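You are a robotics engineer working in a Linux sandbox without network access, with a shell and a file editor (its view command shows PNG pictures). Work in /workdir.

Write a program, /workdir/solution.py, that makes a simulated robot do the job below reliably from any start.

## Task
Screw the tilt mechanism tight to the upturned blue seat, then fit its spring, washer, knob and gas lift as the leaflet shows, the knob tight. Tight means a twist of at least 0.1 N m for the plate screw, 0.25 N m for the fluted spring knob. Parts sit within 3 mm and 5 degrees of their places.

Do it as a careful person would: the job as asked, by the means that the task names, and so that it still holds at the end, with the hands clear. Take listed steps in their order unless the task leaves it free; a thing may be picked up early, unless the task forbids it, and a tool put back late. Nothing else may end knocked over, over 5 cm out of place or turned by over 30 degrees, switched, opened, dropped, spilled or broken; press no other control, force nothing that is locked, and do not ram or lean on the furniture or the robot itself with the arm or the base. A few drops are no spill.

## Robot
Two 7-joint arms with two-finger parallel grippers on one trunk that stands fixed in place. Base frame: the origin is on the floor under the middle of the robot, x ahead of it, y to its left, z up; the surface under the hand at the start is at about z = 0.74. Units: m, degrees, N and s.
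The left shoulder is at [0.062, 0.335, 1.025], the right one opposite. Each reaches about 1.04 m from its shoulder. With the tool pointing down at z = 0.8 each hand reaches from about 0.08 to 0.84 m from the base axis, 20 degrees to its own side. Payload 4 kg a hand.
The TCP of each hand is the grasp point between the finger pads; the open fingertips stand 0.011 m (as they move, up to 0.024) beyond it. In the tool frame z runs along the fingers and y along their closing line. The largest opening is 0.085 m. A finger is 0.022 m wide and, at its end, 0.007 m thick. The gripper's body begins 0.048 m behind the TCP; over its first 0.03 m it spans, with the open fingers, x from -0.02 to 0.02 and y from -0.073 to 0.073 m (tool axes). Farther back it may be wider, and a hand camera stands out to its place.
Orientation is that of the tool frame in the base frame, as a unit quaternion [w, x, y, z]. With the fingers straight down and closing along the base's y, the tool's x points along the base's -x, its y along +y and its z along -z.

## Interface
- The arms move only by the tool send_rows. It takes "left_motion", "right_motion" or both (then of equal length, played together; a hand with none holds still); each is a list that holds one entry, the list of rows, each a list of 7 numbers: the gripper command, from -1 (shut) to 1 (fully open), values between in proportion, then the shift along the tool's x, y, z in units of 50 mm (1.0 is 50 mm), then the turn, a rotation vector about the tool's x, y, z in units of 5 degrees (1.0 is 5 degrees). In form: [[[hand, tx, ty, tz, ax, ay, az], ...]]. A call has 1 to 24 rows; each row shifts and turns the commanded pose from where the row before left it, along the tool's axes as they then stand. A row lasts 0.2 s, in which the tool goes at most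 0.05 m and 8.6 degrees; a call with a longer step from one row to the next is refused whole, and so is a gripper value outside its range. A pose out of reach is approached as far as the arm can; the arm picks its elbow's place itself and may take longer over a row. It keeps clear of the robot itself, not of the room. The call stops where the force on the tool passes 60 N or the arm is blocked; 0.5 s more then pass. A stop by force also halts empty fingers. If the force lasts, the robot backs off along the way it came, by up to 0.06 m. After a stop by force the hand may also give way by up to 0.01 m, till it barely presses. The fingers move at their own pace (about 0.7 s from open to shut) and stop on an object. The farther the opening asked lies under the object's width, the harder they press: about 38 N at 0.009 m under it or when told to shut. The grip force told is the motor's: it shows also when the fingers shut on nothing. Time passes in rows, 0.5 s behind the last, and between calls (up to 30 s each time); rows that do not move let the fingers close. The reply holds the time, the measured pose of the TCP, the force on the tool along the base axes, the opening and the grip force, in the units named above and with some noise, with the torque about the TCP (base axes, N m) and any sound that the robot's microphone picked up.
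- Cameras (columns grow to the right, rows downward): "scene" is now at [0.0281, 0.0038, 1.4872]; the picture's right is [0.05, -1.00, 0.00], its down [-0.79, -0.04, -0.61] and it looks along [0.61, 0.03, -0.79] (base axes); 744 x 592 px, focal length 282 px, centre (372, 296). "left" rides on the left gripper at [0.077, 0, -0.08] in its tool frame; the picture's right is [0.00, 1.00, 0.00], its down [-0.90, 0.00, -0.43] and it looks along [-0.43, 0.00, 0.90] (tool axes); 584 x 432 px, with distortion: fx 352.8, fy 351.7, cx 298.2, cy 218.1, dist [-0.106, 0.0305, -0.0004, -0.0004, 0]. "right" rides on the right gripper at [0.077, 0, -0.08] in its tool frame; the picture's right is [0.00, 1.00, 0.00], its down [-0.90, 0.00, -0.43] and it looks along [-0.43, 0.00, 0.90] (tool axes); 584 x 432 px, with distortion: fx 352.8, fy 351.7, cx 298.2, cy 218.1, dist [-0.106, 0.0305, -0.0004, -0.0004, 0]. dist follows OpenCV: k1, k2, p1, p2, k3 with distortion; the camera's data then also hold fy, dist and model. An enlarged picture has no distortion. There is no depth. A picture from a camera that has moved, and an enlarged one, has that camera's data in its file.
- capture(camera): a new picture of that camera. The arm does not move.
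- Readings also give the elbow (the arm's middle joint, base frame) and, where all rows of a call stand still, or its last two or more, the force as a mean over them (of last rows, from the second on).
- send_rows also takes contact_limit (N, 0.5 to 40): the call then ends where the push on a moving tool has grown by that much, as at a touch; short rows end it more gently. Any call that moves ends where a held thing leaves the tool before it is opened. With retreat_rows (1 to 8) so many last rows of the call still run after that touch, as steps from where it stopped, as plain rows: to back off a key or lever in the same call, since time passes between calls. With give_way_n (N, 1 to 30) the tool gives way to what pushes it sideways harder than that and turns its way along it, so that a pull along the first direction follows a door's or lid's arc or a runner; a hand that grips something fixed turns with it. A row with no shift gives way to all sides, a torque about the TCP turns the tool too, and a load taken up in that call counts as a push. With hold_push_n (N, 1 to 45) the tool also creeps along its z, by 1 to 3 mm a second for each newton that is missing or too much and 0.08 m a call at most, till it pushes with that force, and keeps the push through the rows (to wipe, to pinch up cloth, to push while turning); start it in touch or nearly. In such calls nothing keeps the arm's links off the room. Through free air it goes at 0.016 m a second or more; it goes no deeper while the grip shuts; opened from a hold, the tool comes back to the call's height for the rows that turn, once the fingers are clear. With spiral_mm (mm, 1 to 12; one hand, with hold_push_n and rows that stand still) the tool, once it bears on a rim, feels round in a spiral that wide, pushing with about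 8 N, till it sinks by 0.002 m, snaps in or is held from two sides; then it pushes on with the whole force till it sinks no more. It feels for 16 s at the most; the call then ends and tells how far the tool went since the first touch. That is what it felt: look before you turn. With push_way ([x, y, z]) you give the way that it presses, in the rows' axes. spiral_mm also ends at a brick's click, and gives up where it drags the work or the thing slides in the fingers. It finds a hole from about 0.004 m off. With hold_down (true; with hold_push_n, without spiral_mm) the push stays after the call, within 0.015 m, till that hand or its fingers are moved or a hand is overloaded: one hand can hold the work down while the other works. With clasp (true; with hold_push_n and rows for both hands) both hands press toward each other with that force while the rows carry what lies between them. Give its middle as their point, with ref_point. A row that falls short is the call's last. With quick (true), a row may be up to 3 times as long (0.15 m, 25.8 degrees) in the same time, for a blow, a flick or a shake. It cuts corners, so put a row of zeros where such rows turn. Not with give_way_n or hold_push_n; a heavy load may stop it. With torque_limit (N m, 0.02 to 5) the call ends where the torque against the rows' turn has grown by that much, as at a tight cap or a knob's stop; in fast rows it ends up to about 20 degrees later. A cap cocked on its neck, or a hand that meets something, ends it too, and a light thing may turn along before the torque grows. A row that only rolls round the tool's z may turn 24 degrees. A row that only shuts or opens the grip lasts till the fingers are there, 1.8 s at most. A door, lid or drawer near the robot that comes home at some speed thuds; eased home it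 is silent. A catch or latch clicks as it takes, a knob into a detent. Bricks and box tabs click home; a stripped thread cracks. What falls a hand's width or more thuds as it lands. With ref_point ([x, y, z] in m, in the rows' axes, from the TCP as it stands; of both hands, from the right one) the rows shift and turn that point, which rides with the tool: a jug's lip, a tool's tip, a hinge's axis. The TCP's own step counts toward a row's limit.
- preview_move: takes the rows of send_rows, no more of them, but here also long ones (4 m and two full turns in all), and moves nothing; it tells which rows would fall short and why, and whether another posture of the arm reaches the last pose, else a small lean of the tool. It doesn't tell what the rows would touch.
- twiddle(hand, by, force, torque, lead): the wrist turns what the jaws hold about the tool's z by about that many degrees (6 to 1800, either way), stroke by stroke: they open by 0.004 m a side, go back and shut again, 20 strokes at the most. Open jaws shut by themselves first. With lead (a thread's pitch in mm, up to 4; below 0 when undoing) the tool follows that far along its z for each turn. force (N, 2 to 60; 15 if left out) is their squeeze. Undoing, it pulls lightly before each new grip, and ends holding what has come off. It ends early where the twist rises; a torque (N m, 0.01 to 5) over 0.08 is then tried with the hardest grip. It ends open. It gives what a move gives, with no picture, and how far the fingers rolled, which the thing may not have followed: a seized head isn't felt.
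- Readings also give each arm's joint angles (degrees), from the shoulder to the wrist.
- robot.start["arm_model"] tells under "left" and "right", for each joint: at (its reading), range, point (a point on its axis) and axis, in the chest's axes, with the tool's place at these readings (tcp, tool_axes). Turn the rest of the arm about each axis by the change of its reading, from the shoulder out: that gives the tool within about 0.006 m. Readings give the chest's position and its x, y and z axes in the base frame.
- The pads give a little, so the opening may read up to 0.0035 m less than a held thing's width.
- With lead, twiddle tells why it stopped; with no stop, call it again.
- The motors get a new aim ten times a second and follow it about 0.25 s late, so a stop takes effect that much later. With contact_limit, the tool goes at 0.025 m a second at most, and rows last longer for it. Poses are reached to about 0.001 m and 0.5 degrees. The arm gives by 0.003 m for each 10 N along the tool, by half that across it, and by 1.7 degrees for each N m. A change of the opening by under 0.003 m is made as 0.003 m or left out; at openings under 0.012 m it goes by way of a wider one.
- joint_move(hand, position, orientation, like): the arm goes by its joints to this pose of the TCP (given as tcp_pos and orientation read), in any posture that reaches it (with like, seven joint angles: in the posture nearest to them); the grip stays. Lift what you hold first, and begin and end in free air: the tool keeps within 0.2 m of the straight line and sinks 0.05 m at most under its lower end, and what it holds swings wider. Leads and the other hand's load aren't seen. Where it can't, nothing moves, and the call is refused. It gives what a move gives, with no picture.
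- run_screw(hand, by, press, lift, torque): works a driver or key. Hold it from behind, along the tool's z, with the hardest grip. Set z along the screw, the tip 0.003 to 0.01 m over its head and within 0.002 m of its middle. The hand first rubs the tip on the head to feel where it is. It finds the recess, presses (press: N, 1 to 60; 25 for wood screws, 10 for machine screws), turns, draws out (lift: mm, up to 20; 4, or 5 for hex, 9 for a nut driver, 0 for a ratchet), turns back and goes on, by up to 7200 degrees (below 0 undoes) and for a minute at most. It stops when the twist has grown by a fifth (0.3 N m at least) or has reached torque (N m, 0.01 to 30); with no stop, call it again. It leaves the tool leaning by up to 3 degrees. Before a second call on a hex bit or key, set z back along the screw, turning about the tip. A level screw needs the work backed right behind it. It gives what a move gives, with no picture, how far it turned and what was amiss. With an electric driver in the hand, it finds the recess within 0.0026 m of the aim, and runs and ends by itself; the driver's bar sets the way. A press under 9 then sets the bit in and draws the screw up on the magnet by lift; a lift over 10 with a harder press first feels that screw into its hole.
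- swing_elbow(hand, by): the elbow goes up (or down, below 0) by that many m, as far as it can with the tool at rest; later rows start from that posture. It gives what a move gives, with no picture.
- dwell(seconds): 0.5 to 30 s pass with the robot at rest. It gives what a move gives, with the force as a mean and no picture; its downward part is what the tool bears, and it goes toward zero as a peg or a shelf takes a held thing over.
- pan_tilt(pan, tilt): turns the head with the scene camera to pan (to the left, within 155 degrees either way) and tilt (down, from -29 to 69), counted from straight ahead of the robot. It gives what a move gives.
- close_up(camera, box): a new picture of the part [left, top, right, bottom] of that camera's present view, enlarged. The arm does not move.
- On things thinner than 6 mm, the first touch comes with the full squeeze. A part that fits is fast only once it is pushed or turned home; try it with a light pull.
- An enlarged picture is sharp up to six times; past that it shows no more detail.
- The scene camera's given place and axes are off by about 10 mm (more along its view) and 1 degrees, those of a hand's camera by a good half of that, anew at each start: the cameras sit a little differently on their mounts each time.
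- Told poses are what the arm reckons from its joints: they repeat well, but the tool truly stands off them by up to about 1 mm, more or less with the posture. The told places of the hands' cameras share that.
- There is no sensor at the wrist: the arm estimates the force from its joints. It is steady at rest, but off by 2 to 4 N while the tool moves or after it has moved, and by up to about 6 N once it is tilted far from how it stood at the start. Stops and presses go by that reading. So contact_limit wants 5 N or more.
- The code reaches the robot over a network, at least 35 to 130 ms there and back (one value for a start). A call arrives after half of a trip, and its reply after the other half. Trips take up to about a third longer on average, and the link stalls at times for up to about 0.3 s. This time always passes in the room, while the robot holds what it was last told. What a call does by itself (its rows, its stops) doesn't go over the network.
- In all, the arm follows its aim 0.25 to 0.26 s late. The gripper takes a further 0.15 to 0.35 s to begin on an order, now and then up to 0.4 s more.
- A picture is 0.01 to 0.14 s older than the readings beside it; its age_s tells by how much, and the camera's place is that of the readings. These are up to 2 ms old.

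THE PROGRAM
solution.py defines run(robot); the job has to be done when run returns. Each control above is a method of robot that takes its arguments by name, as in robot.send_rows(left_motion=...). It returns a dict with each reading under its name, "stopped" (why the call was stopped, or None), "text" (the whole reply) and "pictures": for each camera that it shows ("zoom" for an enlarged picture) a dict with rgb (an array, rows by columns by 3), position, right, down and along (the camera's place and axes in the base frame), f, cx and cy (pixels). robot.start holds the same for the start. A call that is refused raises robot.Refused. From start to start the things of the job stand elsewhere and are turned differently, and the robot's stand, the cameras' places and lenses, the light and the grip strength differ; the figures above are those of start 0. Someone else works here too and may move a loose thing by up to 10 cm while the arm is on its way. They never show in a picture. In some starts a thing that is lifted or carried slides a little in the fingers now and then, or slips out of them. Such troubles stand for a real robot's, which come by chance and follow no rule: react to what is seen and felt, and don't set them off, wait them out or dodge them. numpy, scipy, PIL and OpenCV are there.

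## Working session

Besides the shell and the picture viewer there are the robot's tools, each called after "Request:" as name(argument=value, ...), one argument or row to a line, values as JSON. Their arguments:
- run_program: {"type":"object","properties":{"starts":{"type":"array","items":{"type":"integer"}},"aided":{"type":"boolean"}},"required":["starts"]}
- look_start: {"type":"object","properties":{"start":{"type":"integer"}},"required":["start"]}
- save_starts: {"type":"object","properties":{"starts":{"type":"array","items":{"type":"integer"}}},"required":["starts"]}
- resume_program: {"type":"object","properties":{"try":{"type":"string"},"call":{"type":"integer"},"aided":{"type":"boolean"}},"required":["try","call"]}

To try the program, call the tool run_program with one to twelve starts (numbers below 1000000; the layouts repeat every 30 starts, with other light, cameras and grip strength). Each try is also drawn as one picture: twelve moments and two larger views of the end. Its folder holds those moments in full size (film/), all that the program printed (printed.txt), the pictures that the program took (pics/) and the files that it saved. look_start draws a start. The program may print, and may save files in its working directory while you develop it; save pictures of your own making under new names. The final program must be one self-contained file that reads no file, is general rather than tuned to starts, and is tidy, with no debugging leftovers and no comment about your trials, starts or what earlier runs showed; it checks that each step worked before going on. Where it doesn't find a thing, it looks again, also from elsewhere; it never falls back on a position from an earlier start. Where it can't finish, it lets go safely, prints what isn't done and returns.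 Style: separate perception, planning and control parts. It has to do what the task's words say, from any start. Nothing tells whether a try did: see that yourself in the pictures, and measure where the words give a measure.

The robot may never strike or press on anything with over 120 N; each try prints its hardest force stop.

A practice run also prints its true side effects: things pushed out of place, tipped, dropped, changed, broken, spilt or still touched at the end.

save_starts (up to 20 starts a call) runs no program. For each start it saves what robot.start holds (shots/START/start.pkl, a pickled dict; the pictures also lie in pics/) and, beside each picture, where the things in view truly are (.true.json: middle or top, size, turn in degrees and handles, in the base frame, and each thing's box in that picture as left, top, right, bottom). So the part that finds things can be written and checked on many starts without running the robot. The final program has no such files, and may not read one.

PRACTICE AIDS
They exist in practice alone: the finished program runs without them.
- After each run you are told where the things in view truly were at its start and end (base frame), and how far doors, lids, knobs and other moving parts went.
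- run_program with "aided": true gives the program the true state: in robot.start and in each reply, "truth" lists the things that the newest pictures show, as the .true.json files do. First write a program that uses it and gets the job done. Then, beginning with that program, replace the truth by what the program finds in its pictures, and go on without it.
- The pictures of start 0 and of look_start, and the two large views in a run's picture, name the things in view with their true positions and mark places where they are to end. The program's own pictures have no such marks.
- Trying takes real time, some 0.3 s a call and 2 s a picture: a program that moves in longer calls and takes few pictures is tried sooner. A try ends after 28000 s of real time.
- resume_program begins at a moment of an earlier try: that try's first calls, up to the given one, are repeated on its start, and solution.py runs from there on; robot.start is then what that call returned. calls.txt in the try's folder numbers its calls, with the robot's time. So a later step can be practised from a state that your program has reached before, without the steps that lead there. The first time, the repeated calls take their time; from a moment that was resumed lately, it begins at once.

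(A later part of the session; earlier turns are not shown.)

```bash
cd /workdir && cat src/a1_geometry.py src/a2_shapes.py src/b1_view.py
```

```text
"""Assembles the tilt mechanism, its screws, spring, washer, knob and gas lift on a seat."""
import copy
import functools
import itertools

import cv2
import numpy as np
from scipy import ndimage
from scipy.optimize import least_squares
from scipy.spatial.transform import Rotation

# ======================================================================================
# Geometry
# ======================================================================================

MM = 0.001
X, Y, UP = np.eye(3)


class Failure(Exception):
    """A step of the job did not work."""


def unit(v):
    v = np.asarray(v, float)
    return v / np.linalg.norm(v, axis=-1, keepdims=True)


def norm(v):
    return np.linalg.norm(v, axis=-1)


def turn(axis, degrees):
    return Rotation.from_rotvec(unit(axis) * np.radians(degrees)).as_matrix()


def rotvec(matrix):
    return Rotation.from_matrix(matrix).as_rotvec()


def spin(vector):
    return Rotation.from_rotvec(vector).as_matrix()


def heading(degrees):
    return np.array([np.cos(np.radians(degrees)), np.sin(np.radians(degrees)), 0.0])


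def bearing(v):
    return float(np.degrees(np.arctan2(v[1], v[0])))


def angle(a, b):
    return float(np.degrees(np.arccos(np.clip(unit(a) @ unit(b), -1, 1))))


def wrap(degrees, period=360.0):
    return (degrees + period / 2) % period - period / 2


def swing(a, b):
    """The smallest rotation that takes direction a to direction b."""
    axis = np.cross(unit(a), unit(b))
    if norm(axis) < 1e-9:
        return np.eye(3) if np.dot(a, b) > 0 else turn(across(a)[0], 180)
    return turn(axis, angle(a, b))


def across(axis):
    """Two unit vectors square to the axis and to each other."""
    axis = unit(axis)
    u = unit(np.cross(axis, X if abs(axis[0]) < 0.8 else Y))
    return u, np.cross(axis, u)


def level(point, z):
    return np.array([point[0], point[1], z])


def tool_axes(yaw, pitch):
    """Fingers down, then swung by pitch toward the heading yaw; the camera trails them."""
    return turn(UP, yaw) @ np.diag([-1.0, 1.0, -1.0]) @ turn(Y, -pitch)


class Pose:
    """A rigid placement: position p and axes R (as columns)."""

    def __init__(self, p=(0, 0, 0), R=None):
        self.p = np.array(p, float)
        self.R = np.eye(3) if R is None else np.array(R, float)

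    def __matmul__(self, other):
        return Pose(self.p + self.R @ other.p, self.R @ other.R)

    def __call__(self, points):
        return np.asarray(points, float) @ self.R.T + self.p

    def inverse(self):
        return Pose(-self.R.T @ self.p, self.R.T)

    def shifted(self, offset):
        return Pose(self.p + offset, self.R)

    def turned(self, rotation, about):
        return Pose(about + rotation @ (self.p - about), rotation @ self.R)

    def nudged(self, six):
        """This pose after a small shift and turn, both in its own axes."""
        return self @ Pose(six[:3], spin(six[3:6]))

    def gap(self, other):
        """Distance (m) and angle (degrees) to another pose."""
        return norm(other.p - self.p), np.degrees(norm(rotvec(self.R.T @ other.R)))

    def toward(self, other, share):
        return Pose(self.p + share * (other.p - self.p),
                    self.R @ spin(share * rotvec(self.R.T @ other.R)))

    @property
    def axis(self):
        return self.R[:, 2]

    @property
    def yaw(self):
        return bearing(self.R[:, 0])

    @property
    def tilt(self):
        return angle(self.axis, UP)

    def levelled(self):
        return Pose(self.p, swing(self.axis, UP) @ self.R)


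# A shape is an array with a row for each of its solids: middle, axes, half sizes and the
# radius of the upright edges. Solids are entered in mm.

def block(x0, x1, y0, y1, z0, z1, rounding=0.0):
    low, high = np.array([[x0, y0, z0], [x1, y1, z1]]) * MM
    return np.r_[(low + high) / 2, np.eye(3).ravel(), np.abs(high - low) / 2, rounding * MM][None]


def drum(radius, z0, z1, x=0.0, y=0.0):
    return block(x - radius, x + radius, y - radius, y + radius, z0, z1, radius)


def joined(*shapes):
    return np.vstack([np.zeros((0, 16)), *shapes])


def moved(shape, pose):
    axes = pose.R @ shape[:, 3:12].reshape(-1, 3, 3)
    return np.hstack([pose(shape[:, :3]), axes.reshape(-1, 9), shape[:, 12:]])


def grown(shape, margin):
    return shape + np.r_[np.zeros(12), np.full(4, margin)]


def distance(shape, points):
    """From each point to the nearest solid; below zero inside one."""
    flat = np.asarray(points, np.float32).reshape(-1, 3)
    nearest = np.full(len(flat), np.inf, np.float32)
    shape = shape.astype(np.float32)
    axes, rounding = shape[:, 3:12].reshape(-1, 3, 3).transpose(2, 0, 1), shape[:, 15:]
    for first in range(0, len(flat) if len(shape) else 0, 2000):
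        chunk = flat[first:first + 2000].T
        x, y, z = (np.abs(way @ chunk - (way * shape[:, :3]).sum(1)[:, None]) - half[:, None]
                   for way, half in zip(axes, shape[:, 12:15].T))
        x, y = x + rounding, y + rounding
        side = (np.sqrt(np.maximum(x, 0) ** 2 + np.maximum(y, 0) ** 2)
                + np.minimum(np.maximum(x, y), 0) - rounding)
        nearest[first:first + 2000] = (np.sqrt(np.maximum(side, 0) ** 2 + np.maximum(z, 0) ** 2)
                                       + np.minimum(np.maximum(side, z), 0)).min(0)
    return nearest.reshape(np.shape(points)[:-1])


def skin(shape, spacing):
    """Points on the faces and edges of the solids, at most spacing apart."""
    parts = []
    for row in shape:
        half, rounding = row[12:15], row[15]
        ticks = [np.linspace(-h, h, int(2 * h / spacing) + 2) for h in half]
        grid = np.array(list(itertools.product(*ticks)))
        grid = grid[(np.abs(grid) > half - 1e-9).any(1)]
        core = np.clip(grid[:, :2], rounding - half[:2], half[:2] - rounding)
        beyond = grid[:, :2] - core
        grid[:, :2] = core + beyond * np.minimum(rounding / (norm(beyond) + 1e-12), 1)[:, None]
        parts.append(Pose(row[:3], row[3:12].reshape(3, 3))(grid))
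    return np.vstack(parts)


def hidden(shape, points, eye):
    """Whether the shape stands between the eye and each point."""
    steps = np.r_[np.geomspace(0.004, 0.12, 10), np.linspace(0.14, 0.95, 24)][:, None, None]
    return distance(shape, points + steps * (eye - points)).min(0) < -0.15 * MM


def height_at(shape, points):
    """The top of the highest level solid over or under each point."""
    top = np.zeros(np.shape(points)[:-1])
    for row in shape:
        over = distance(row[None], points * [1, 1, 0] + row[2] * UP) <= 0
        top = np.maximum(top, over * (row[2] + row[14]))
    return top


def grid(centre, half_x, half_y, pitch):
    """Places in a level rectangle, by rows and columns."""
    xs, ys = (np.arange(-round(h / pitch), round(h / pitch) + 1) * pitch for h in (half_x, half_y))
    return centre + xs[:, None, None] * X + ys[None, :, None] * Y



# ======================================================================================
# The hand and the things, as shapes
# ======================================================================================

TABLE = 0.74
WIDEST, PAD_LENGTH = 0.085, 0.0375
MOUNT = Pose([0.077, 0, -0.079], spin(rotvec([[0, -0.903, -0.43], [1, 0, 0], [0, -0.43, 0.903]])))


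def pad_rear(opening):
    """Where the pads begin along the tool's z; they swing forward as the jaws shut."""
    return np.interp(opening, [0.0, 0.012, 0.027, 0.042, 0.057, 0.072, 0.085],
                     [-0.0130, -0.0131, -0.0138, -0.0152, -0.0176, -0.0215, -0.0265])


def finger_shapes(opening):
    """The pads, and the links behind them, in the tool frame."""
    gap, rear = opening / 2 / MM, pad_rear(opening) / MM
    wide = 45 + 28 * opening / WIDEST
    pads = [block(-11, 11, s * gap, s * (gap + 6.6), rear, rear + 37.5) for s in (1, -1)]
    links = [solid for s in (1, -1) for solid in (
        block(-8, 8, s * (gap + 5), s * (gap + 11), rear, rear + 20),
        block(-14, 14, s * (gap + 1), s * (gap + 22), rear - 22, rear),
        block(-20, 20, s * gap * 0.6, s * wide, -85, -40))]
    return joined(*pads), joined(*links, block(-20, 20, -30, 30, -95, -48))


HAND_BODY = joined(drum(38, -175, -90), drum(48, -370, -175), block(-55, -30, -20, 20, -122, -80),
                   block(37, 98, -15, 15, -118, -80), block(37, 85, -46, 46, -175, -140))

# ======================================================================================
# Perception
# ======================================================================================

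TONE = np.array([[1 / 3, 1 / 3, 1 / 3], [-1.0, 0.0, 1.0], [-0.5, 1.0, -0.5]], np.float32)


def camera_pose(picture):
    axes = np.column_stack([picture["right"], picture["down"], picture["along"]])
    return Pose(picture["position"], spin(rotvec(axes)))


def sample(image, uv):
    """Bilinear values of an image at pixel places of any shape."""
    flat = np.asarray(uv, np.float32).reshape(-1, 2)
    padded = np.concatenate([flat, np.zeros((-len(flat) % 1024, 2), np.float32)])
    values = cv2.remap(image, padded.reshape(-1, 1024, 2), None, cv2.INTER_LINEAR,
                       borderMode=cv2.BORDER_REPLICATE)
    return values.reshape(len(padded), -1)[:len(flat)].reshape(uv.shape[:-1] + image.shape[2:])


def ramp(values, zero, one):
    return np.clip((values - zero) / (one - zero), 0, 1)


def disc(radius):
    return cv2.getStructuringElement(cv2.MORPH_ELLIPSE, (2 * round(radius) + 1,) * 2)


class View:
    """An undistorted picture with the pose of its camera."""

    def __init__(self, picture, pose):
        self.rgb = np.asarray(picture["rgb"], np.float32)
        self.pose = pose
        self.f = picture["f"]
        self.centre = np.array([picture["cx"], picture["cy"]]) - 0.5
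        self.size = np.array(self.rgb.shape[1::-1])
        self.tone = np.log(self.rgb + 12.0) @ TONE.T
        self._slopes, self._features = {}, {}
        self.free = np.zeros(self.rgb.shape[:2], np.uint8)
        self.free[2:-2, 2:-2] = 1

    def without(self, shape):
        """The same view with whatever the shape covers left out."""
        view = copy.copy(self)
        view.free = self.free.copy()
        for solid in shape:
            corners = self.project(skin(solid[None], solid[15] / 2 or 1.0)).clip(-20000, 20000)
            cv2.fillConvexPoly(view.free, cv2.convexHull(corners.astype(np.int32)), 0)
        return view

    @property
    def eye(self):
        return self.pose.p

    def project(self, points):
        local = (np.asarray(points) - self.pose.p) @ self.pose.R
        return self.centre + self.f * local[..., :2] / np.maximum(local[..., 2:], 1e-3)

    def ray(self, uv):
        xy = (np.asarray(uv, float) - self.centre) / self.f
        return unit(np.concatenate([xy, np.ones_like(xy[..., :1])], -1) @ self.pose.R.T)

    def at_height(self, uv, z):
        ray = self.ray(uv)
        return self.eye + ray * (z - self.eye[2]) / ray[..., 2:]

    def inside(self, uv):
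        return sample(self.free, uv) > 0

    def shows(self, points):
        return self.inside(self.project(points))

    def pixels(self, length, point):
        """How many pixels a length spans at the point."""
        return self.f * length / max((np.asarray(point) - self.eye) @ self.pose.axis, 0.02)

    def slopes(self, blur):
        """The change of log colour across a step of that blur: rows, columns, colour by way."""
        blur = max(0.7, round(blur * 2) / 2)
        if blur not in self._slopes:
            soft = cv2.GaussianBlur(self.tone, (0, 0), blur)
            self._slopes[blur] = [cv2.Sobel(soft, cv2.CV_32F, dx, 1 - dx) * (blur * 2.5 / 8)
                                  for dx in (1, 0)]
        return self._slopes[blur]

    def contrast(self, uv, normal, signed, blur):
        """The step in log colour along the normals; signed ones count only dark to light."""
        gx, gy = self.slopes(blur)
        step = sample(gx, uv) * normal[..., :1] + sample(gy, uv) * normal[..., 1:]
        return np.where(signed, np.maximum(step[..., 0], 0), norm(step)) * self.inside(uv)

    def feature(self, name, point):
        """From 0 to 1 for each pixel, how much it looks as the name says."""
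        if name not in self._features:
            self._features[name] = self._metal(point) if name == "metal" else self._colour(name)
        return self._features[name]

    def of_feature(self, name, point):
        """The same view with one feature for a picture."""
        view = copy.copy(self)
        view.tone, view._slopes = np.dstack([0.3 * self.feature(name, point)] * 3), {}
        return view

    def _colour(self, name):
        light, blue, green = cv2.split(cv2.GaussianBlur(self.tone, (0, 0), 1.0))
        shade = np.percentile(light, 90) - light
        neutral = ramp(np.abs(blue), 0.45, 0.25)
        return {"blue": ramp(blue, 0.45, 0.7), "brown": ramp(blue, -0.15, -0.75),
                "red": ramp(green, -0.2, -0.4), "grey": neutral * ramp(shade, 0.3, 0.6),
                "black": neutral * ramp(shade, 0.7, 1.3),
                "white": 0.5 + 0.5 * np.tanh((blue - shade + 0.2) / 0.4)}[name]

    def _metal(self, point):
        """Patches that are crowded with crisp detail, as threads and coils are."""
        detail = cv2.GaussianBlur(self.tone, (0, 0), 1.0) - cv2.GaussianBlur(self.tone, (0, 0), 2.2)
        power = sum(cv2.Sobel(detail, cv2.CV_32F, dx, 1 - dx) ** 2 for dx in (0, 1))
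        crisp = np.sqrt((power[..., 0] + 0.5 * power[..., 1]) * np.exp(self.tone[..., 0]))
        crisp = cv2.GaussianBlur(crisp, (0, 0), 0.8)
        gap, core = (disc(self.pixels(size * MM, point)) for size in (0.4, 1.5))
        masks = []
        for threshold in np.median(crisp) * np.array([2.1, 2.6, 3.2, 4.0]):
            mask = cv2.morphologyEx(np.uint8(crisp > threshold), cv2.MORPH_CLOSE, gap)
            mask = cv2.morphologyEx(np.uint8(ndimage.binary_fill_holes(mask)), cv2.MORPH_OPEN, core)
            masks.append(cv2.erode(mask, disc(3)))
        return np.mean(masks, 0, np.float32)


# An outline is an array with a row for each sample of a model's edges: its place, the edge's
# direction, and the way toward the lighter side (zeros where either side may be lighter).

def edges(points, tangents, lighter=(0, 0, 0)):
    return np.hstack(np.broadcast_arrays(points, tangents, np.asarray(lighter, float)))


def line(a, b, count, lighter=(0, 0, 0)):
    a, b = np.array(a, float), np.array(b, float)
    return edges(a + ((np.arange(count) + 0.5) / count)[:, None] * (b - a), unit(b - a), lighter)


def ring(centre, radius, count, outward=0, start=0.0, span=360.0):
    """A circle about the z axis; outward is 1 where it is lighter outside, -1 inside."""
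    a = np.radians(start + span * (np.arange(count) + 0.5) / count)
    radial = np.column_stack([np.cos(a), np.sin(a), 0 * a])
    return edges(np.asarray(centre) + radius * radial, np.cross(UP, radial), outward * radial)


def flanks(centre, radius, low, high, eye, count, top_radius=None):
    """The two contour lines of an upright cylinder or cone, as seen from the eye."""
    top_radius = radius if top_radius is None else top_radius
    offset = (eye - centre) * [1, 1, 0]
    at_eye = radius + (top_radius - radius) * (eye[2] - low) / (high - low)
    half = np.degrees(np.arccos(np.clip(at_eye / max(norm(offset), 1e-6), -1, 1)))
    sides = [heading(bearing(offset) + s * half) for s in (1, -1)]
    return np.vstack([line(level(centre + radius * side, low),
                           level(centre + top_radius * side, high), count) for side in sides])


def solid_edges(solid, eye, spacing):
    """The rims and contour lines of one upright solid, hidden ones included."""
    middle, half, rounding = solid[:3], solid[12:15], solid[15]
    low, high = middle[2] - half[2], middle[2] + half[2]
    signs = np.array([[1, 1, 0], [-1, 1, 0], [-1, -1, 0], [1, -1, 0]])
    corners = middle + signs * (half - rounding)
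    parts = [flanks(corner, rounding, low, high, eye, round(2 * half[2] / spacing))
             for corner in np.unique(corners.round(6), axis=0)]
    for z, k in itertools.product((low, high), range(4)):
        a, b = level(corners[k - 1], z), level(corners[k], z)
        out = rounding * heading(90 * k)
        parts.append(ring(b, rounding, round(rounding * np.pi / 2 / spacing), 0, 90 * k, 90))
        if norm(b - a) > spacing / 2:
            parts.append(line(a + out, b + out, round(norm(b - a) / spacing)))
    return np.vstack(parts)


def placed(outline, pose):
    return np.hstack([pose(outline[:, :3]), outline[:, 3:6] @ pose.R.T, outline[:, 6:] @ pose.R.T])


def trace(view, outline):
    """An outline in the picture: places, normals toward the lighter side, and which are signed."""
    points = outline[..., :3]
    uv = view.project(points)
    tangent = view.project(points + 1e-4 * outline[..., 3:6]) - uv
    normal = tangent[..., ::-1] * [1, -1] / np.maximum(norm(tangent), 1e-9)[..., None]
    side = ((view.project(points + 1e-4 * outline[..., 6:]) - uv) * normal).sum(-1)
    return uv, normal * np.where(side < 0, -1, 1)[..., None], outline[..., 6:].any(-1)


def support(view, outline, blur, full=0.25):
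    """From 0 to 1, how well the picture's edges bear out outlines (any leading shape)."""
    return np.tanh(view.contrast(*trace(view, outline), blur) / full).mean(-1)


def nearest_edges(view, outline, reach, full=0.25):
    """For each sample the clearest edge within reach (pixels): place, normal and weight."""
    uv, normal, signed = trace(view, outline)
    steps = np.linspace(-reach, reach, 2 * int(min(max(reach * 1.5, 4), 12)) + 1)
    places = uv[:, None] + steps[:, None] * normal[:, None]
    profile = view.contrast(places, normal[:, None], signed[:, None], reach / 5)
    peaks = (profile[:, 1:-1] >= profile[:, :-2]) & (profile[:, 1:-1] > profile[:, 2:])
    merit = peaks * np.sqrt(profile[:, 1:-1]) * np.exp(-0.5 * (steps[1:-1] / reach) ** 2)
    best = merit.argmax(1) + 1
    a, b, c = (profile[np.arange(len(uv)), best + k] for k in (-1, 0, 1))
    fine = np.clip(0.5 * (a - c) / np.minimum(a - 2 * b + c, -1e-9), -0.5, 0.5)
    offset = steps[best] + fine * (steps[1] - steps[0])
    weight = np.tanh(b / full) * (merit.max(1) > 0)
    return uv + offset[:, None] * normal, normal, weight


def fit_outline(views, model, x, spread, reaches, full=0.25):
    """Moves the parameters x until model(x, view) lies on the pictures' edges.

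    spread is how far each parameter may plausibly be off, reaches the search widths in metres.
    Returns the parameters and the share of the samples in view that ended on an edge.
    """
    guess, x, spread = np.array(x, float), np.array(x, float), np.array(spread, float)
    for reach in reaches:
        found = []
        for view in views:
            outline = model(x, view)
            width = max(view.pixels(reach, outline[:, :3].mean(0)), 2.0)
            found.append((view, width, *nearest_edges(view, outline, width, full)))

        def misses(x):
            return [((view.project(model(x, view)[:, :3]) - uv) * normal).sum(1) / (0.25 * width)
                    for view, width, uv, normal, _ in found]

        weights = np.concatenate([item[4] for item in found])
        for _ in range(3):
            miss = np.concatenate(misses(x))
            slope = np.column_stack([(np.concatenate(misses(x + 1e-3 * step)) - miss) / 1e-3
                                     for step in np.diag(spread)])
            w = weights / (1 + miss ** 2)
            x = x - spread * np.linalg.solve(slope.T * w @ slope + np.eye(len(x)),
                                             slope.T @ (w * miss) + (x - guess) / spread)
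    seen = np.concatenate([view.shows(model(x, view)[:, :3]) for view in views])
    hit = (np.abs(np.concatenate(misses(x))) < 1.5) & (weights > 0.2)
    return x, float((hit & seen).sum() / max(seen.sum(), 0.4 * len(seen)))
```

```bash
cd /workdir && cat src/b2_calibrate.py src/b3_models.py src/b4_find.py
```

```text
# ---- Where a hand's camera sits, from pictures of the finger pads ----

PAD_PICTURES = [(0.085, [64, 240, 236, 380]), (0.085, [358, 240, 530, 380]),
                (0.042, [166, 235, 430, 430]), (0.012, [196, 235, 400, 386])]


def pad_outline(opening):
    rear = pad_rear(opening)
    parts = []
    for side in (1, -1):
        face, inner, outer = (side * (opening / 2 + d) for d in (0.0, 1.54 * MM, 6.58 * MM))
        trimmed = outer - side * 0.5 * MM
        tip, end = rear + 35.19 * MM, rear + PAD_LENGTH
        parts += [line([0.011, inner, rear + MM], [0.011, inner, rear + 0.031], 12, side * Y),
                  line([0.011, outer, rear + MM], [0.011, outer, rear + 0.022], 10, -side * Y),
                  line([0.011, inner + side * 0.5 * MM, rear], [0.011, trimmed, rear], 8, UP),
                  line([0.0102, inner, tip], [0.0102, trimmed, tip], 8),
                  line([-0.011, face, rear + 0.008], [-0.011, face, rear + 0.030], 8),
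                  line([-0.006, face, end], [0.006, face, end], 5)]
    return np.vstack(parts)


def find_mount(pictures, openings):
    """The camera's pose in the tool frame, and how well the pads bear it out."""
    views = [View(picture, MOUNT) for picture in pictures]
    shifts = np.array(list(itertools.product(np.arange(-18, 18.1, 1.5) * MM, repeat=3)))
    merit = 0
    for view, opening in zip(views, openings):
        shifted = np.tile(pad_outline(opening)[::2], (len(shifts), 1, 1))
        shifted[..., :3] -= shifts[:, None]
        merit = merit + support(view, shifted, view.pixels(0.6 * MM, np.zeros(3)))

    def model(x, view):
        k = views.index(view)
        pads = pad_outline(openings[k] + x[6 + max(k - 1, 0)])
        return placed(pads, MOUNT @ MOUNT.nudged(x).inverse())

    x, share = fit_outline(
        views, model, np.r_[MOUNT.R.T @ shifts[np.argmax(merit)], np.zeros(6)],
        [0.005] * 3 + [0.01] * 3 + [0.05 * MM, 0.5 * MM, 0.5 * MM],
        np.array([2, 1.2, 0.6, 0.4, 0.3, 0.3]) * MM)
    return MOUNT.nudged(x), share


# ---- The kinds of things. Each has its frame's origin at its foot and z pointing up. ----

class Kind:
    """What is known of a kind of thing: its shape, its edges and its colours.

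    details(eye) gives edges beyond those of the solids, all of which count unless edged says
    which; marks lists (points, feature, weight) for a rough search by colour. A round thing may
    rest at any of the tilts, and mask names a feature that gives its silhouette.
    """

    def __init__(self, name, shape, spacing, marks=(), details=None, edged=None, width=0.0,
                 tilts=(0,), mask=None):
        self.name, self.shape, self.spacing, self.width = name, shape, spacing * MM, width * MM
        self.tilts, self.mask = tilts, mask
        self.marks = [(np.array(points) * MM, feature, weight) for points, feature, weight in marks]
        self.details, self.edged = details, shape if edged is None else edged
        self.skin = skin(shape, 2 * self.spacing)
        low, high = self.skin.min(0), self.skin.max(0)
        self.length, self.middle = high[2], level([0, 0], (low[2] + high[2]) / 2)
        self.radius = norm(self.skin - self.middle).max()

    def outline(self, eye):
        """The edges that are seen from an eye placed in the thing's own frame."""
        parts = [solid_edges(solid, eye, self.spacing) for solid in self.edged]
        parts += [self.details(eye)] if self.details else []
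        outline = np.vstack(parts)
        return outline[~hidden(self.shape, outline[:, :3], eye)]


def circle(radius, z, count=8):
    return [radius * heading(a) + z * UP for a in np.arange(count) * 360 / count]


def lattice(xs, ys, zs):
    return list(itertools.product(xs, ys, zs))


def face_rings(*rings, count=16):
    """Details that are circles about the axis, given as (radius, height) in mm."""
    return lambda eye: np.vstack([ring(z * MM * UP, radius * MM, count) for radius, z in rings])


PLATE_THICKNESS = 0.003
HOLES = np.array([[50, 87.5, 0], [72, -87.5, 0], [-50, 87.5, 0], [-72, -87.5, 0]]) * MM
PLATE_HALF = np.array([[61.5, 101.7], [63.5, 72.5], [39.5, 42.2], [39.5, -32.5],
                       [84.6, -72.2], [84.6, -101.7]]) * MM
SOCKET_TOP, STUD_TOP = np.array([0, 35, 56]) * MM, np.array([0, -52.5, 98]) * MM


def hole_edges(eye, centre=np.zeros(3), count=10):
    """What is seen of a hole in the plate: all of its top and the far half of its foot."""
    return np.vstack([ring(centre + PLATE_THICKNESS * UP, 0.004, 2 * count),
                      ring(centre, 0.004, count, 0, bearing(eye - centre) + 100, 160)])


def stud_edges(eye):
    return np.vstack([flanks(STUD_TOP, 0.004, 0.048, STUD_TOP[2] - 0.002, eye, 10),
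                      ring(STUD_TOP, 0.003, 8, 0, bearing(eye - STUD_TOP) + 100, 160)])


def mechanism_edges(eye):
    parts = [stud_edges(eye), ring(SOCKET_TOP, 0.0195, 12), ring(SOCKET_TOP, 0.0165, 12)]
    corners = np.vstack([PLATE_HALF, PLATE_HALF[::-1] * [-1, 1]])
    for a, b in zip(corners, np.roll(corners, -1, 0)):
        facing = np.dot([a[1] - b[1], b[0] - a[0]], eye[:2] - a) > 0
        z = 0 if facing else PLATE_THICKNESS
        parts.append(line(level(a, z), level(b, z), int(norm(b - a) / 0.006) + 1))
    return np.vstack(parts + [hole_edges(eye, hole, 4) for hole in HOLES])


def socket_edges(eye):
    return np.vstack([ring(SOCKET_TOP, 0.0195, 24), ring(SOCKET_TOP, 0.0165, 24),
                      flanks(SOCKET_TOP, 0.0195, 0.034, 0.054, eye, 6)])


def head_edges(eye):
    """The head of an upright screw, whose shank may be out of sight."""
    return np.vstack([ring(0.024 * UP, 0.0036, 14), flanks(np.zeros(3), 0.0055, 0.02, 0.023, eye, 3),
                      ring(0.023 * UP, 0.0053, 12, 0, bearing(eye) + 90, 180),
                      ring(0.020 * UP, 0.0055, 12, 0, bearing(eye) - 90, 180)])


def bore_edges(centre=np.zeros(3), count=16):
    return ring(centre - 0.65 * MM * UP, 0.0034, count, 1)


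def insert_edges(eye):
    return np.vstack([part for hole in HOLES for part in (ring(hole, 0.0068, 16), bore_edges(hole))])


def bit_edges(eye):
    return flanks(np.zeros(3), 0.9 * MM, 0.3 * MM, 6.5 * MM, eye, 8, 2.9 * MM)


def rack_edges(eye):
    return np.vstack([ring(np.array([-75, y, 8]) * MM, 2 * MM, 6, 1) for y in (-66, -22, 22, 66)])


NOTHING = joined()

SEAT = Kind(
    "seat", block(-174, 174, -192, 192, -55, -0.3, 100), 20,
    [(lattice((-120, 0, 120), (-140, -50, 50, 140), [0]), "grey", 1.0),
     (lattice([-172], (-100, -50, 0, 50), [-25]), "blue", 0.3),
     (lattice((-200, 200), (-90, 0, 90), [-30]) + lattice((-90, 0, 90), (-215, 215), [-30]),
      "grey", -0.6)],
    insert_edges, NOTHING)
MECHANISM = Kind(
    "tilt mechanism",
    joined(block(-63, 63, 70, 101.5, 0, 2.7), block(-39, 39, -72, 72, 0, 2.7),
           block(-84, 84, -101.5, -70, 0, 2.7), block(-26, 26, -71, 67, 0, 28, 5),
           drum(19.3, 20, 55.8, 0, 35), drum(11.4, 20, 36, 0, -52.5),
           drum(3.8, 20, 97.8, 0, -52.5), block(26, 125, 32, 42, 10, 34),
           block(118, 166, 21, 53, 18, 38)), 6,
    [(lattice((-50, 0, 50), [88], [3]) + lattice((-70, -30, 30, 70), [-85], [3])
      + lattice((-25, 25), (-40, 0, 40), [15]) + [[142, 37, 32]], "black", 1.0),
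     (lattice((-65, 65), (-15, 15), [0]) + lattice((-40, 40), (-113, 113), [0])
      + [[-100, -85, 0], [100, -85, 0], [-80, 88, 0], [80, 88, 0]], "black", -1.0)],
    mechanism_edges, NOTHING, width=58)
PARTS_BOARD = Kind(
    "parts board",
    joined(block(-100, 100, -100, 100, -9, -0.5), block(-89.5, -60.5, -88, 88, -5, 8.7, 2),
           drum(10.5, -5, 8, -10, 60), drum(9, -5, 9, -10, -60), drum(3, -5, 18, -10, -60)), 10,
    [(lattice((-88, -45, 25, 88), (-88, -30, 30, 88), [0]), "brown", 1.0),
     (lattice((-115, 115), (-60, 0, 60), [-9]) + lattice((-60, 0, 60), (-115, 115), [-9]),
      "brown", -1.0)],
    rack_edges, block(-100, 100, -100, 100, -9, -0.5))
DRIVER = Kind(
    "electric driver",
    joined(drum(0.5, 0, 8), drum(3, 7, 23), drum(3.2, 22, 95), drum(14, 97, 120),
           block(-17, 17, -21, 21, 112, 221, 5), block(-27, 17, -4, 4, 97, 107)), 5,
    [(lattice((-20, 20), (-12, 12), (130, 165, 205)), "blue", 1.0),
     (lattice([-26], [0], (99, 105)), "red", 0.7), (lattice([0], (-32, 32), (95, 110)), "red", -0.3),
     (lattice([-35], (-40, -10, 20), (15, 50)), "brown", 0.6),
     (lattice([-35], [70], (15, 40)), "brown", -0.3)],
    bit_edges, width=43)
GAS_LIFT = Kind(
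    "gas lift", joined(drum(13.2, 0, 110), drum(24.5, 107.5, 245)), 6,
    [(circle(12, 115, 4) + circle(12, 175, 4) + circle(12, 235, 4), "black", 1.0),
     (circle(55, 130) + circle(55, 210) + circle(20, 290, 4) + circle(20, 45, 4), "black", -1.0)],
    width=50)
SCREW = Kind(
    "screw", joined(drum(2.1, 0, 3), drum(2.85, 1, 21), drum(5.45, 20, 22.9), drum(3.6, 21, 24)), 1.3,
    [(circle(3, 12, 4), "metal", 1.0), (circle(19, 12), "metal", -0.6)],
    width=11, tilts=(0, 17, 35, 52, 67, 82, 97, 112, 180), mask="metal")
SPRING = Kind(
    "spring", joined(drum(14.6, 0, 41.5), drum(17, 2.3, 39.2)), 4,
    [(circle(12, 21), "metal", 0.8), (circle(9, 21), "white", -0.5),
     (circle(36, 21), "metal", -0.8), (circle(36, 21), "white", 0.3)],
    face_rings((12, 0), (12, 41.5)), width=35, tilts=(0, 18, 36, 54, 72, 90))
WASHER = Kind(
    "washer", drum(20.1, 0, 6.5), 3.5,
    [(circle(13, 6), "white", 1.0), (circle(27, 6), "white", -1.0)],
    face_rings((4.3, 0), (4.3, 6.5), count=12), width=40, tilts=(0, 14, 28, 45, 65))
KNOB = Kind(
    "knob", joined(drum(18.5, 0, 20), drum(25.8, 14.5, 44.3)), 4,
    [(circle(14, 28) + [[0, 0, 28]], "black", 1.0), (circle(42, 28), "black", -1.0)],
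    face_rings((11.2, 44.4)), width=54, tilts=(0, 18, 54, 72, 90, 108, 162, 180))

# What stands round the things that are looked for, each in that thing's frame.
SURROUNDINGS = {
    SEAT: joined(block(210, 420, -220, 220, -55, 215), block(240, 500, -600, 600, -55, 70)),
    MECHANISM: block(-95, 235, -115, 115, -9, -0.5),
    GAS_LIFT: drum(26, 0, 40),
    DRIVER: joined(block(-37, 37, -140, 54, -6, 64), drum(18, 64, 192, 0, -86))}


class Thing:
    """One thing of a kind, where it was last seen."""

    def __init__(self, kind, pose):
        self.kind, self.pose = kind, pose
        self.sure, self.fitted, self.tries = False, False, 0

    @property
    def shape(self):
        return moved(self.kind.shape, self.pose)

    @property
    def middle(self):
        return self.pose(self.kind.middle)


# ---- Finding things: by colour first, then by their edges ----

def colour_score(views, kind, places, rotation):
    """How well the pictures' colours suit the thing with its origin at each of the places."""
    total = 0
    for points, feature, weight in kind.marks:
        spots = places[..., None, :] + points @ rotation.T
        value = seen = 0
        for view in views:
            uv = view.project(spots)
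            inside = view.inside(uv)
            value = value + (sample(view.feature(feature, places.mean((0, 1))), uv) * inside).sum(-1)
            seen = seen + inside.sum(-1)
        total = total + weight * value / np.maximum(seen, 0.7 * len(points) * (weight > 0) + 1e-6)
    return total


def likely_poses(views, kind, places, rotations, count=1, apart=3):
    """The best places of a grid by colour, each with its best rotation and its score."""
    scores = np.array([colour_score(views, kind, places, rotation) for rotation in rotations])
    best = scores.max(0)
    peaks = np.argwhere(best >= ndimage.maximum_filter(best, 2 * apart + 1))
    chosen = []
    for i, j in sorted(peaks.tolist(), key=lambda cell: -best[tuple(cell)]):
        if len(chosen) < count and all(max(abs(i - a), abs(j - b)) > apart for a, b in chosen):
            chosen.append((i, j))
    return [(Pose(places[i, j], rotations[scores[:, i, j].argmax()]), float(best[i, j]))
            for i, j in chosen]


def try_poses(views, outline, poses, offsets, cell):
    """Each pose at the one of the offsets where its outline meets most edges, best first."""
    totals = np.zeros((len(poses), len(offsets)))
    anchor = poses[0].p
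    normals = np.array([heading(22.5 * k)[:2] for k in range(8)])
    for view in views:
        pitch = view.pixels(cell, anchor)
        shifts = np.round((view.project(anchor + offsets) - view.project(anchor)) / pitch).astype(int)
        traces = [trace(view, placed(outline(pose.inverse()(view.eye)), pose)) for pose in poses]
        cells = [np.round(uv / pitch).astype(int) for uv, _, _ in traces]
        low = np.vstack(cells).min(0) + shifts.min(0)
        size = np.vstack(cells).max(0) + shifts.max(0) + 1 - low
        uv = (np.stack(np.indices(size), -1) + low) * pitch
        steps = [np.tanh(view.contrast(uv, normal, False, 0.45 * pitch) / 0.15) for normal in normals]
        merit = np.array([steps[k] - 0.5 * steps[k - 4] for k in range(8)])
        windows = np.lib.stride_tricks.sliding_window_view(merit, np.ptp(shifts, axis=0) + 1, (1, 2))
        for total, at, (_, normal, _) in zip(totals, cells, traces):
            ways = np.round(np.degrees(np.arctan2(normal[:, 1], normal[:, 0])) / 22.5).astype(int)
            scores = windows[(ways % 8, *(at + shifts.min(0) - low).T)].sum(0)
            total += scores[tuple((shifts - shifts.min(0)).T)] / np.sqrt(len(at))
    order = np.argsort(-totals.max(1))
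    return [poses[k].shifted(offsets[totals[k].argmax()]) for k in order]


def box_offsets(half, pitch):
    ticks = [np.arange(-round(h / pitch), round(h / pitch) + 1) * pitch for h in half]
    return np.array(list(itertools.product(*ticks)))


def fit_pose(views, outline, pose, spread, reaches, about=np.zeros(3), full=0.15):
    """Refines a pose. The spread is in mm and degrees, in its own axes about a point of its own.

    The reaches are in mm. Also returns the share of the outline that ended on edges.
    """
    local = {view: placed(outline(pose.inverse()(view.eye)), Pose(-about)) for view in views}
    pivot = pose @ Pose(about)
    spread = np.maximum(spread, 1e-3) * np.repeat([MM, np.radians(1)], 3)
    x, share = fit_outline(views, lambda x, view: placed(local[view], pivot.nudged(x)),
                           np.zeros(6), spread, np.array(reaches) * MM, full)
    return pivot.nudged(x) @ Pose(-about), share


def evidence(views, outline, pose, blur):
    """How much better the edges run along the outline than across it: mean and weighted sum."""
    merits = []
    for view in views:
        uv, normal, _ = trace(view, placed(outline(pose.inverse()(view.eye)), pose))
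        along, square = (np.tanh(view.contrast(uv, way, False, view.pixels(blur, pose.p)) / 0.12)
                         for way in (normal, normal[:, ::-1] * [1, -1]))
        merits.append((along - 0.5 * square)[view.inside(uv)])
    merits = np.concatenate(merits)
    return merits.sum() / max(len(merits), 20), merits.sum() / np.sqrt(max(len(merits), 20))


def leaning(kind, middle, axis):
    """The pose of a round thing from its middle and its axis."""
    rotation = swing(UP, axis)
    return Pose(middle - rotation @ kind.middle, rotation)


def axes_at(tilts, step):
    """Directions at the given tilts from upright, about step degrees apart."""
    counts = [max(round(360 * np.sin(np.radians(tilt)) / step), 1) for tilt in tilts]
    return [turn(UP, 360 * k / count) @ turn(Y, tilt) @ UP
            for tilt, count in zip(tilts, counts) for k in range(count)]


def above(kind, height):
    """The outline of a thing that stands in a holder of that height."""
    def outline(eye):
        whole = kind.outline(eye)
        return whole[whole[:, 2] > height]
    return outline


def find_level(views, kind, guess, half, yaw, outline=None):
    """The pose of a thing that stands level near the guess, and its evidence."""
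    outline, pose, cell = outline or kind.outline, guess, 2 * MM
    if kind is not SEAT:
        rotations = [turn(UP, a) @ guess.R for a in np.linspace(-yaw, yaw, 2 * (yaw // 5) + 1)]
        pose = likely_poses(views, kind, grid(guess.p, half, half, 2 * cell), rotations)[0][0]
        half, yaw = 0.024, min(yaw, 8)
    step = np.degrees(1.5 * cell / norm(kind.skin[:, :2]).max())
    angles = np.linspace(-yaw, yaw, 2 * round(yaw / step) + 1)
    poses = [pose.turned(turn(UP, a), pose.p) for a in angles]
    pose = try_poses(views, outline, poses, box_offsets([half, half, 0], cell), cell)[0]
    for reaches in ([4, 2.5], [1.5, 1]):
        pose, _ = fit_pose(views, outline, pose, [5, 5, 1, 0, 0, min(yaw, 3)], reaches)
    pose = Pose(level(pose.p, guess.p[2]), turn(UP, pose.yaw))
    return pose, evidence(views, outline, pose, 1.0 * MM)[0]


def find_near(views, outline, pose, half, cell):
    """The pose, shifted by up to half (mm along the base's axes) onto the edges, and its evidence."""
    pose = try_poses(views, outline, [pose], box_offsets(np.array(half) * MM, cell * MM), cell * MM)[0]
    pose, _ = fit_pose(views, outline, pose, np.minimum(half, 1.5), cell * np.array([1.6, 1, 0.6]))
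    return pose, evidence(views, outline, pose, 0.3 * cell * MM)[0]


def settle(views, masks, kind, pose, lean):
    """Fits a round thing, first to its silhouette: the pose, its evidence and how much is seen."""
    step = kind.spacing / MM
    spread = [2 * step, 2 * step, 2 * step if lean else 1, lean, lean, 0]
    for pictures, reaches in ((masks, [1.2, 0.7]), (masks, [0.45]), (views, [0.5, 0.4, 0.27])):
        pose, _ = fit_pose(pictures, kind.outline, pose, spread, step * np.array(reaches),
                           kind.middle)
    fine = evidence(views, kind.outline, pose, 0.12 * kind.spacing)
    coarse = evidence(masks, kind.outline, pose, 0.27 * kind.spacing)
    return pose, (fine[0] + coarse[0]) / 2, (fine[1] + coarse[1]) / 2


def distinct(poses, count, degrees):
    chosen = []
    for pose in poses:
        if len(chosen) < count and all(angle(pose.axis, other.axis) > degrees for other in chosen):
            chosen.append(pose)
    return chosen


def find_round(views, kind, middle, half, floor=0.0):
    """The best pose of a round thing with its middle near a point, and its evidence.

    Poses that would reach under the floor count for less, and plain upright ones for more.
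    """
    masks = [view.of_feature(kind.mask, middle) for view in views] if kind.mask else views
    poses = [leaning(kind, middle, axis) for axis in axes_at(kind.tilts, 15)]
    cell = min(0.8 * kind.spacing, 2 * MM)
    poses = try_poses(masks, kind.outline, poses, box_offsets(half, cell), cell)
    results = [settle(views, masks, kind, pose, 8) for pose in distinct(poses, 6, 14)]
    if kind is not SCREW:
        upright = leaning(kind, min(results, key=lambda r: r[0].tilt)[0](kind.middle), UP)
        upright.p[2] = max(upright.p[2], floor)
        pose, merit, amount = settle(views, masks, kind, upright, 0)
        results.append((pose, merit, 1.1 * amount))

    def worth(result):
        sunk = floor - result[0](kind.skin)[:, 2].min()
        return result[2] * (1 - 0.3 * ramp(sunk, 3 * MM, 10 * MM))

    return max(results, key=worth)[:2]


def find_held(view, kind, pose, pivot):
    """The pose of a held thing that may have slid or swung; its y is the jaws' closing line."""
    cell = min(0.8 * kind.spacing, 1.5 * MM)
    step = np.degrees(2 * cell / kind.length)
    poses = [pose.turned(turn(pose.R[:, 1], a), pose(pivot)) for a in np.arange(-5, 6) * step]
    offsets = box_offsets([4 * cell, 0, 4 * cell], cell) @ pose.R.T
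    results = []
    for start, doubt in [(pose, 0.0)] + [(other, 0.08) for other in distinct(
            try_poses([view], kind.outline, poses, offsets, cell), 3, 1.5 * step)]:
        fitted = start
        for reaches in ([1.5, 1.0], [0.6, 0.4]):
            fitted, _ = fit_pose([view], kind.outline, fitted, [0.7, 0.3, 0.7, 1, 1.5, 0],
                                 cell / MM * np.array(reaches), pivot)
        results.append((fitted, evidence([view], kind.outline, fitted, 0.2 * cell)[0] - doubt))
    return max(results, key=lambda result: result[1])
```

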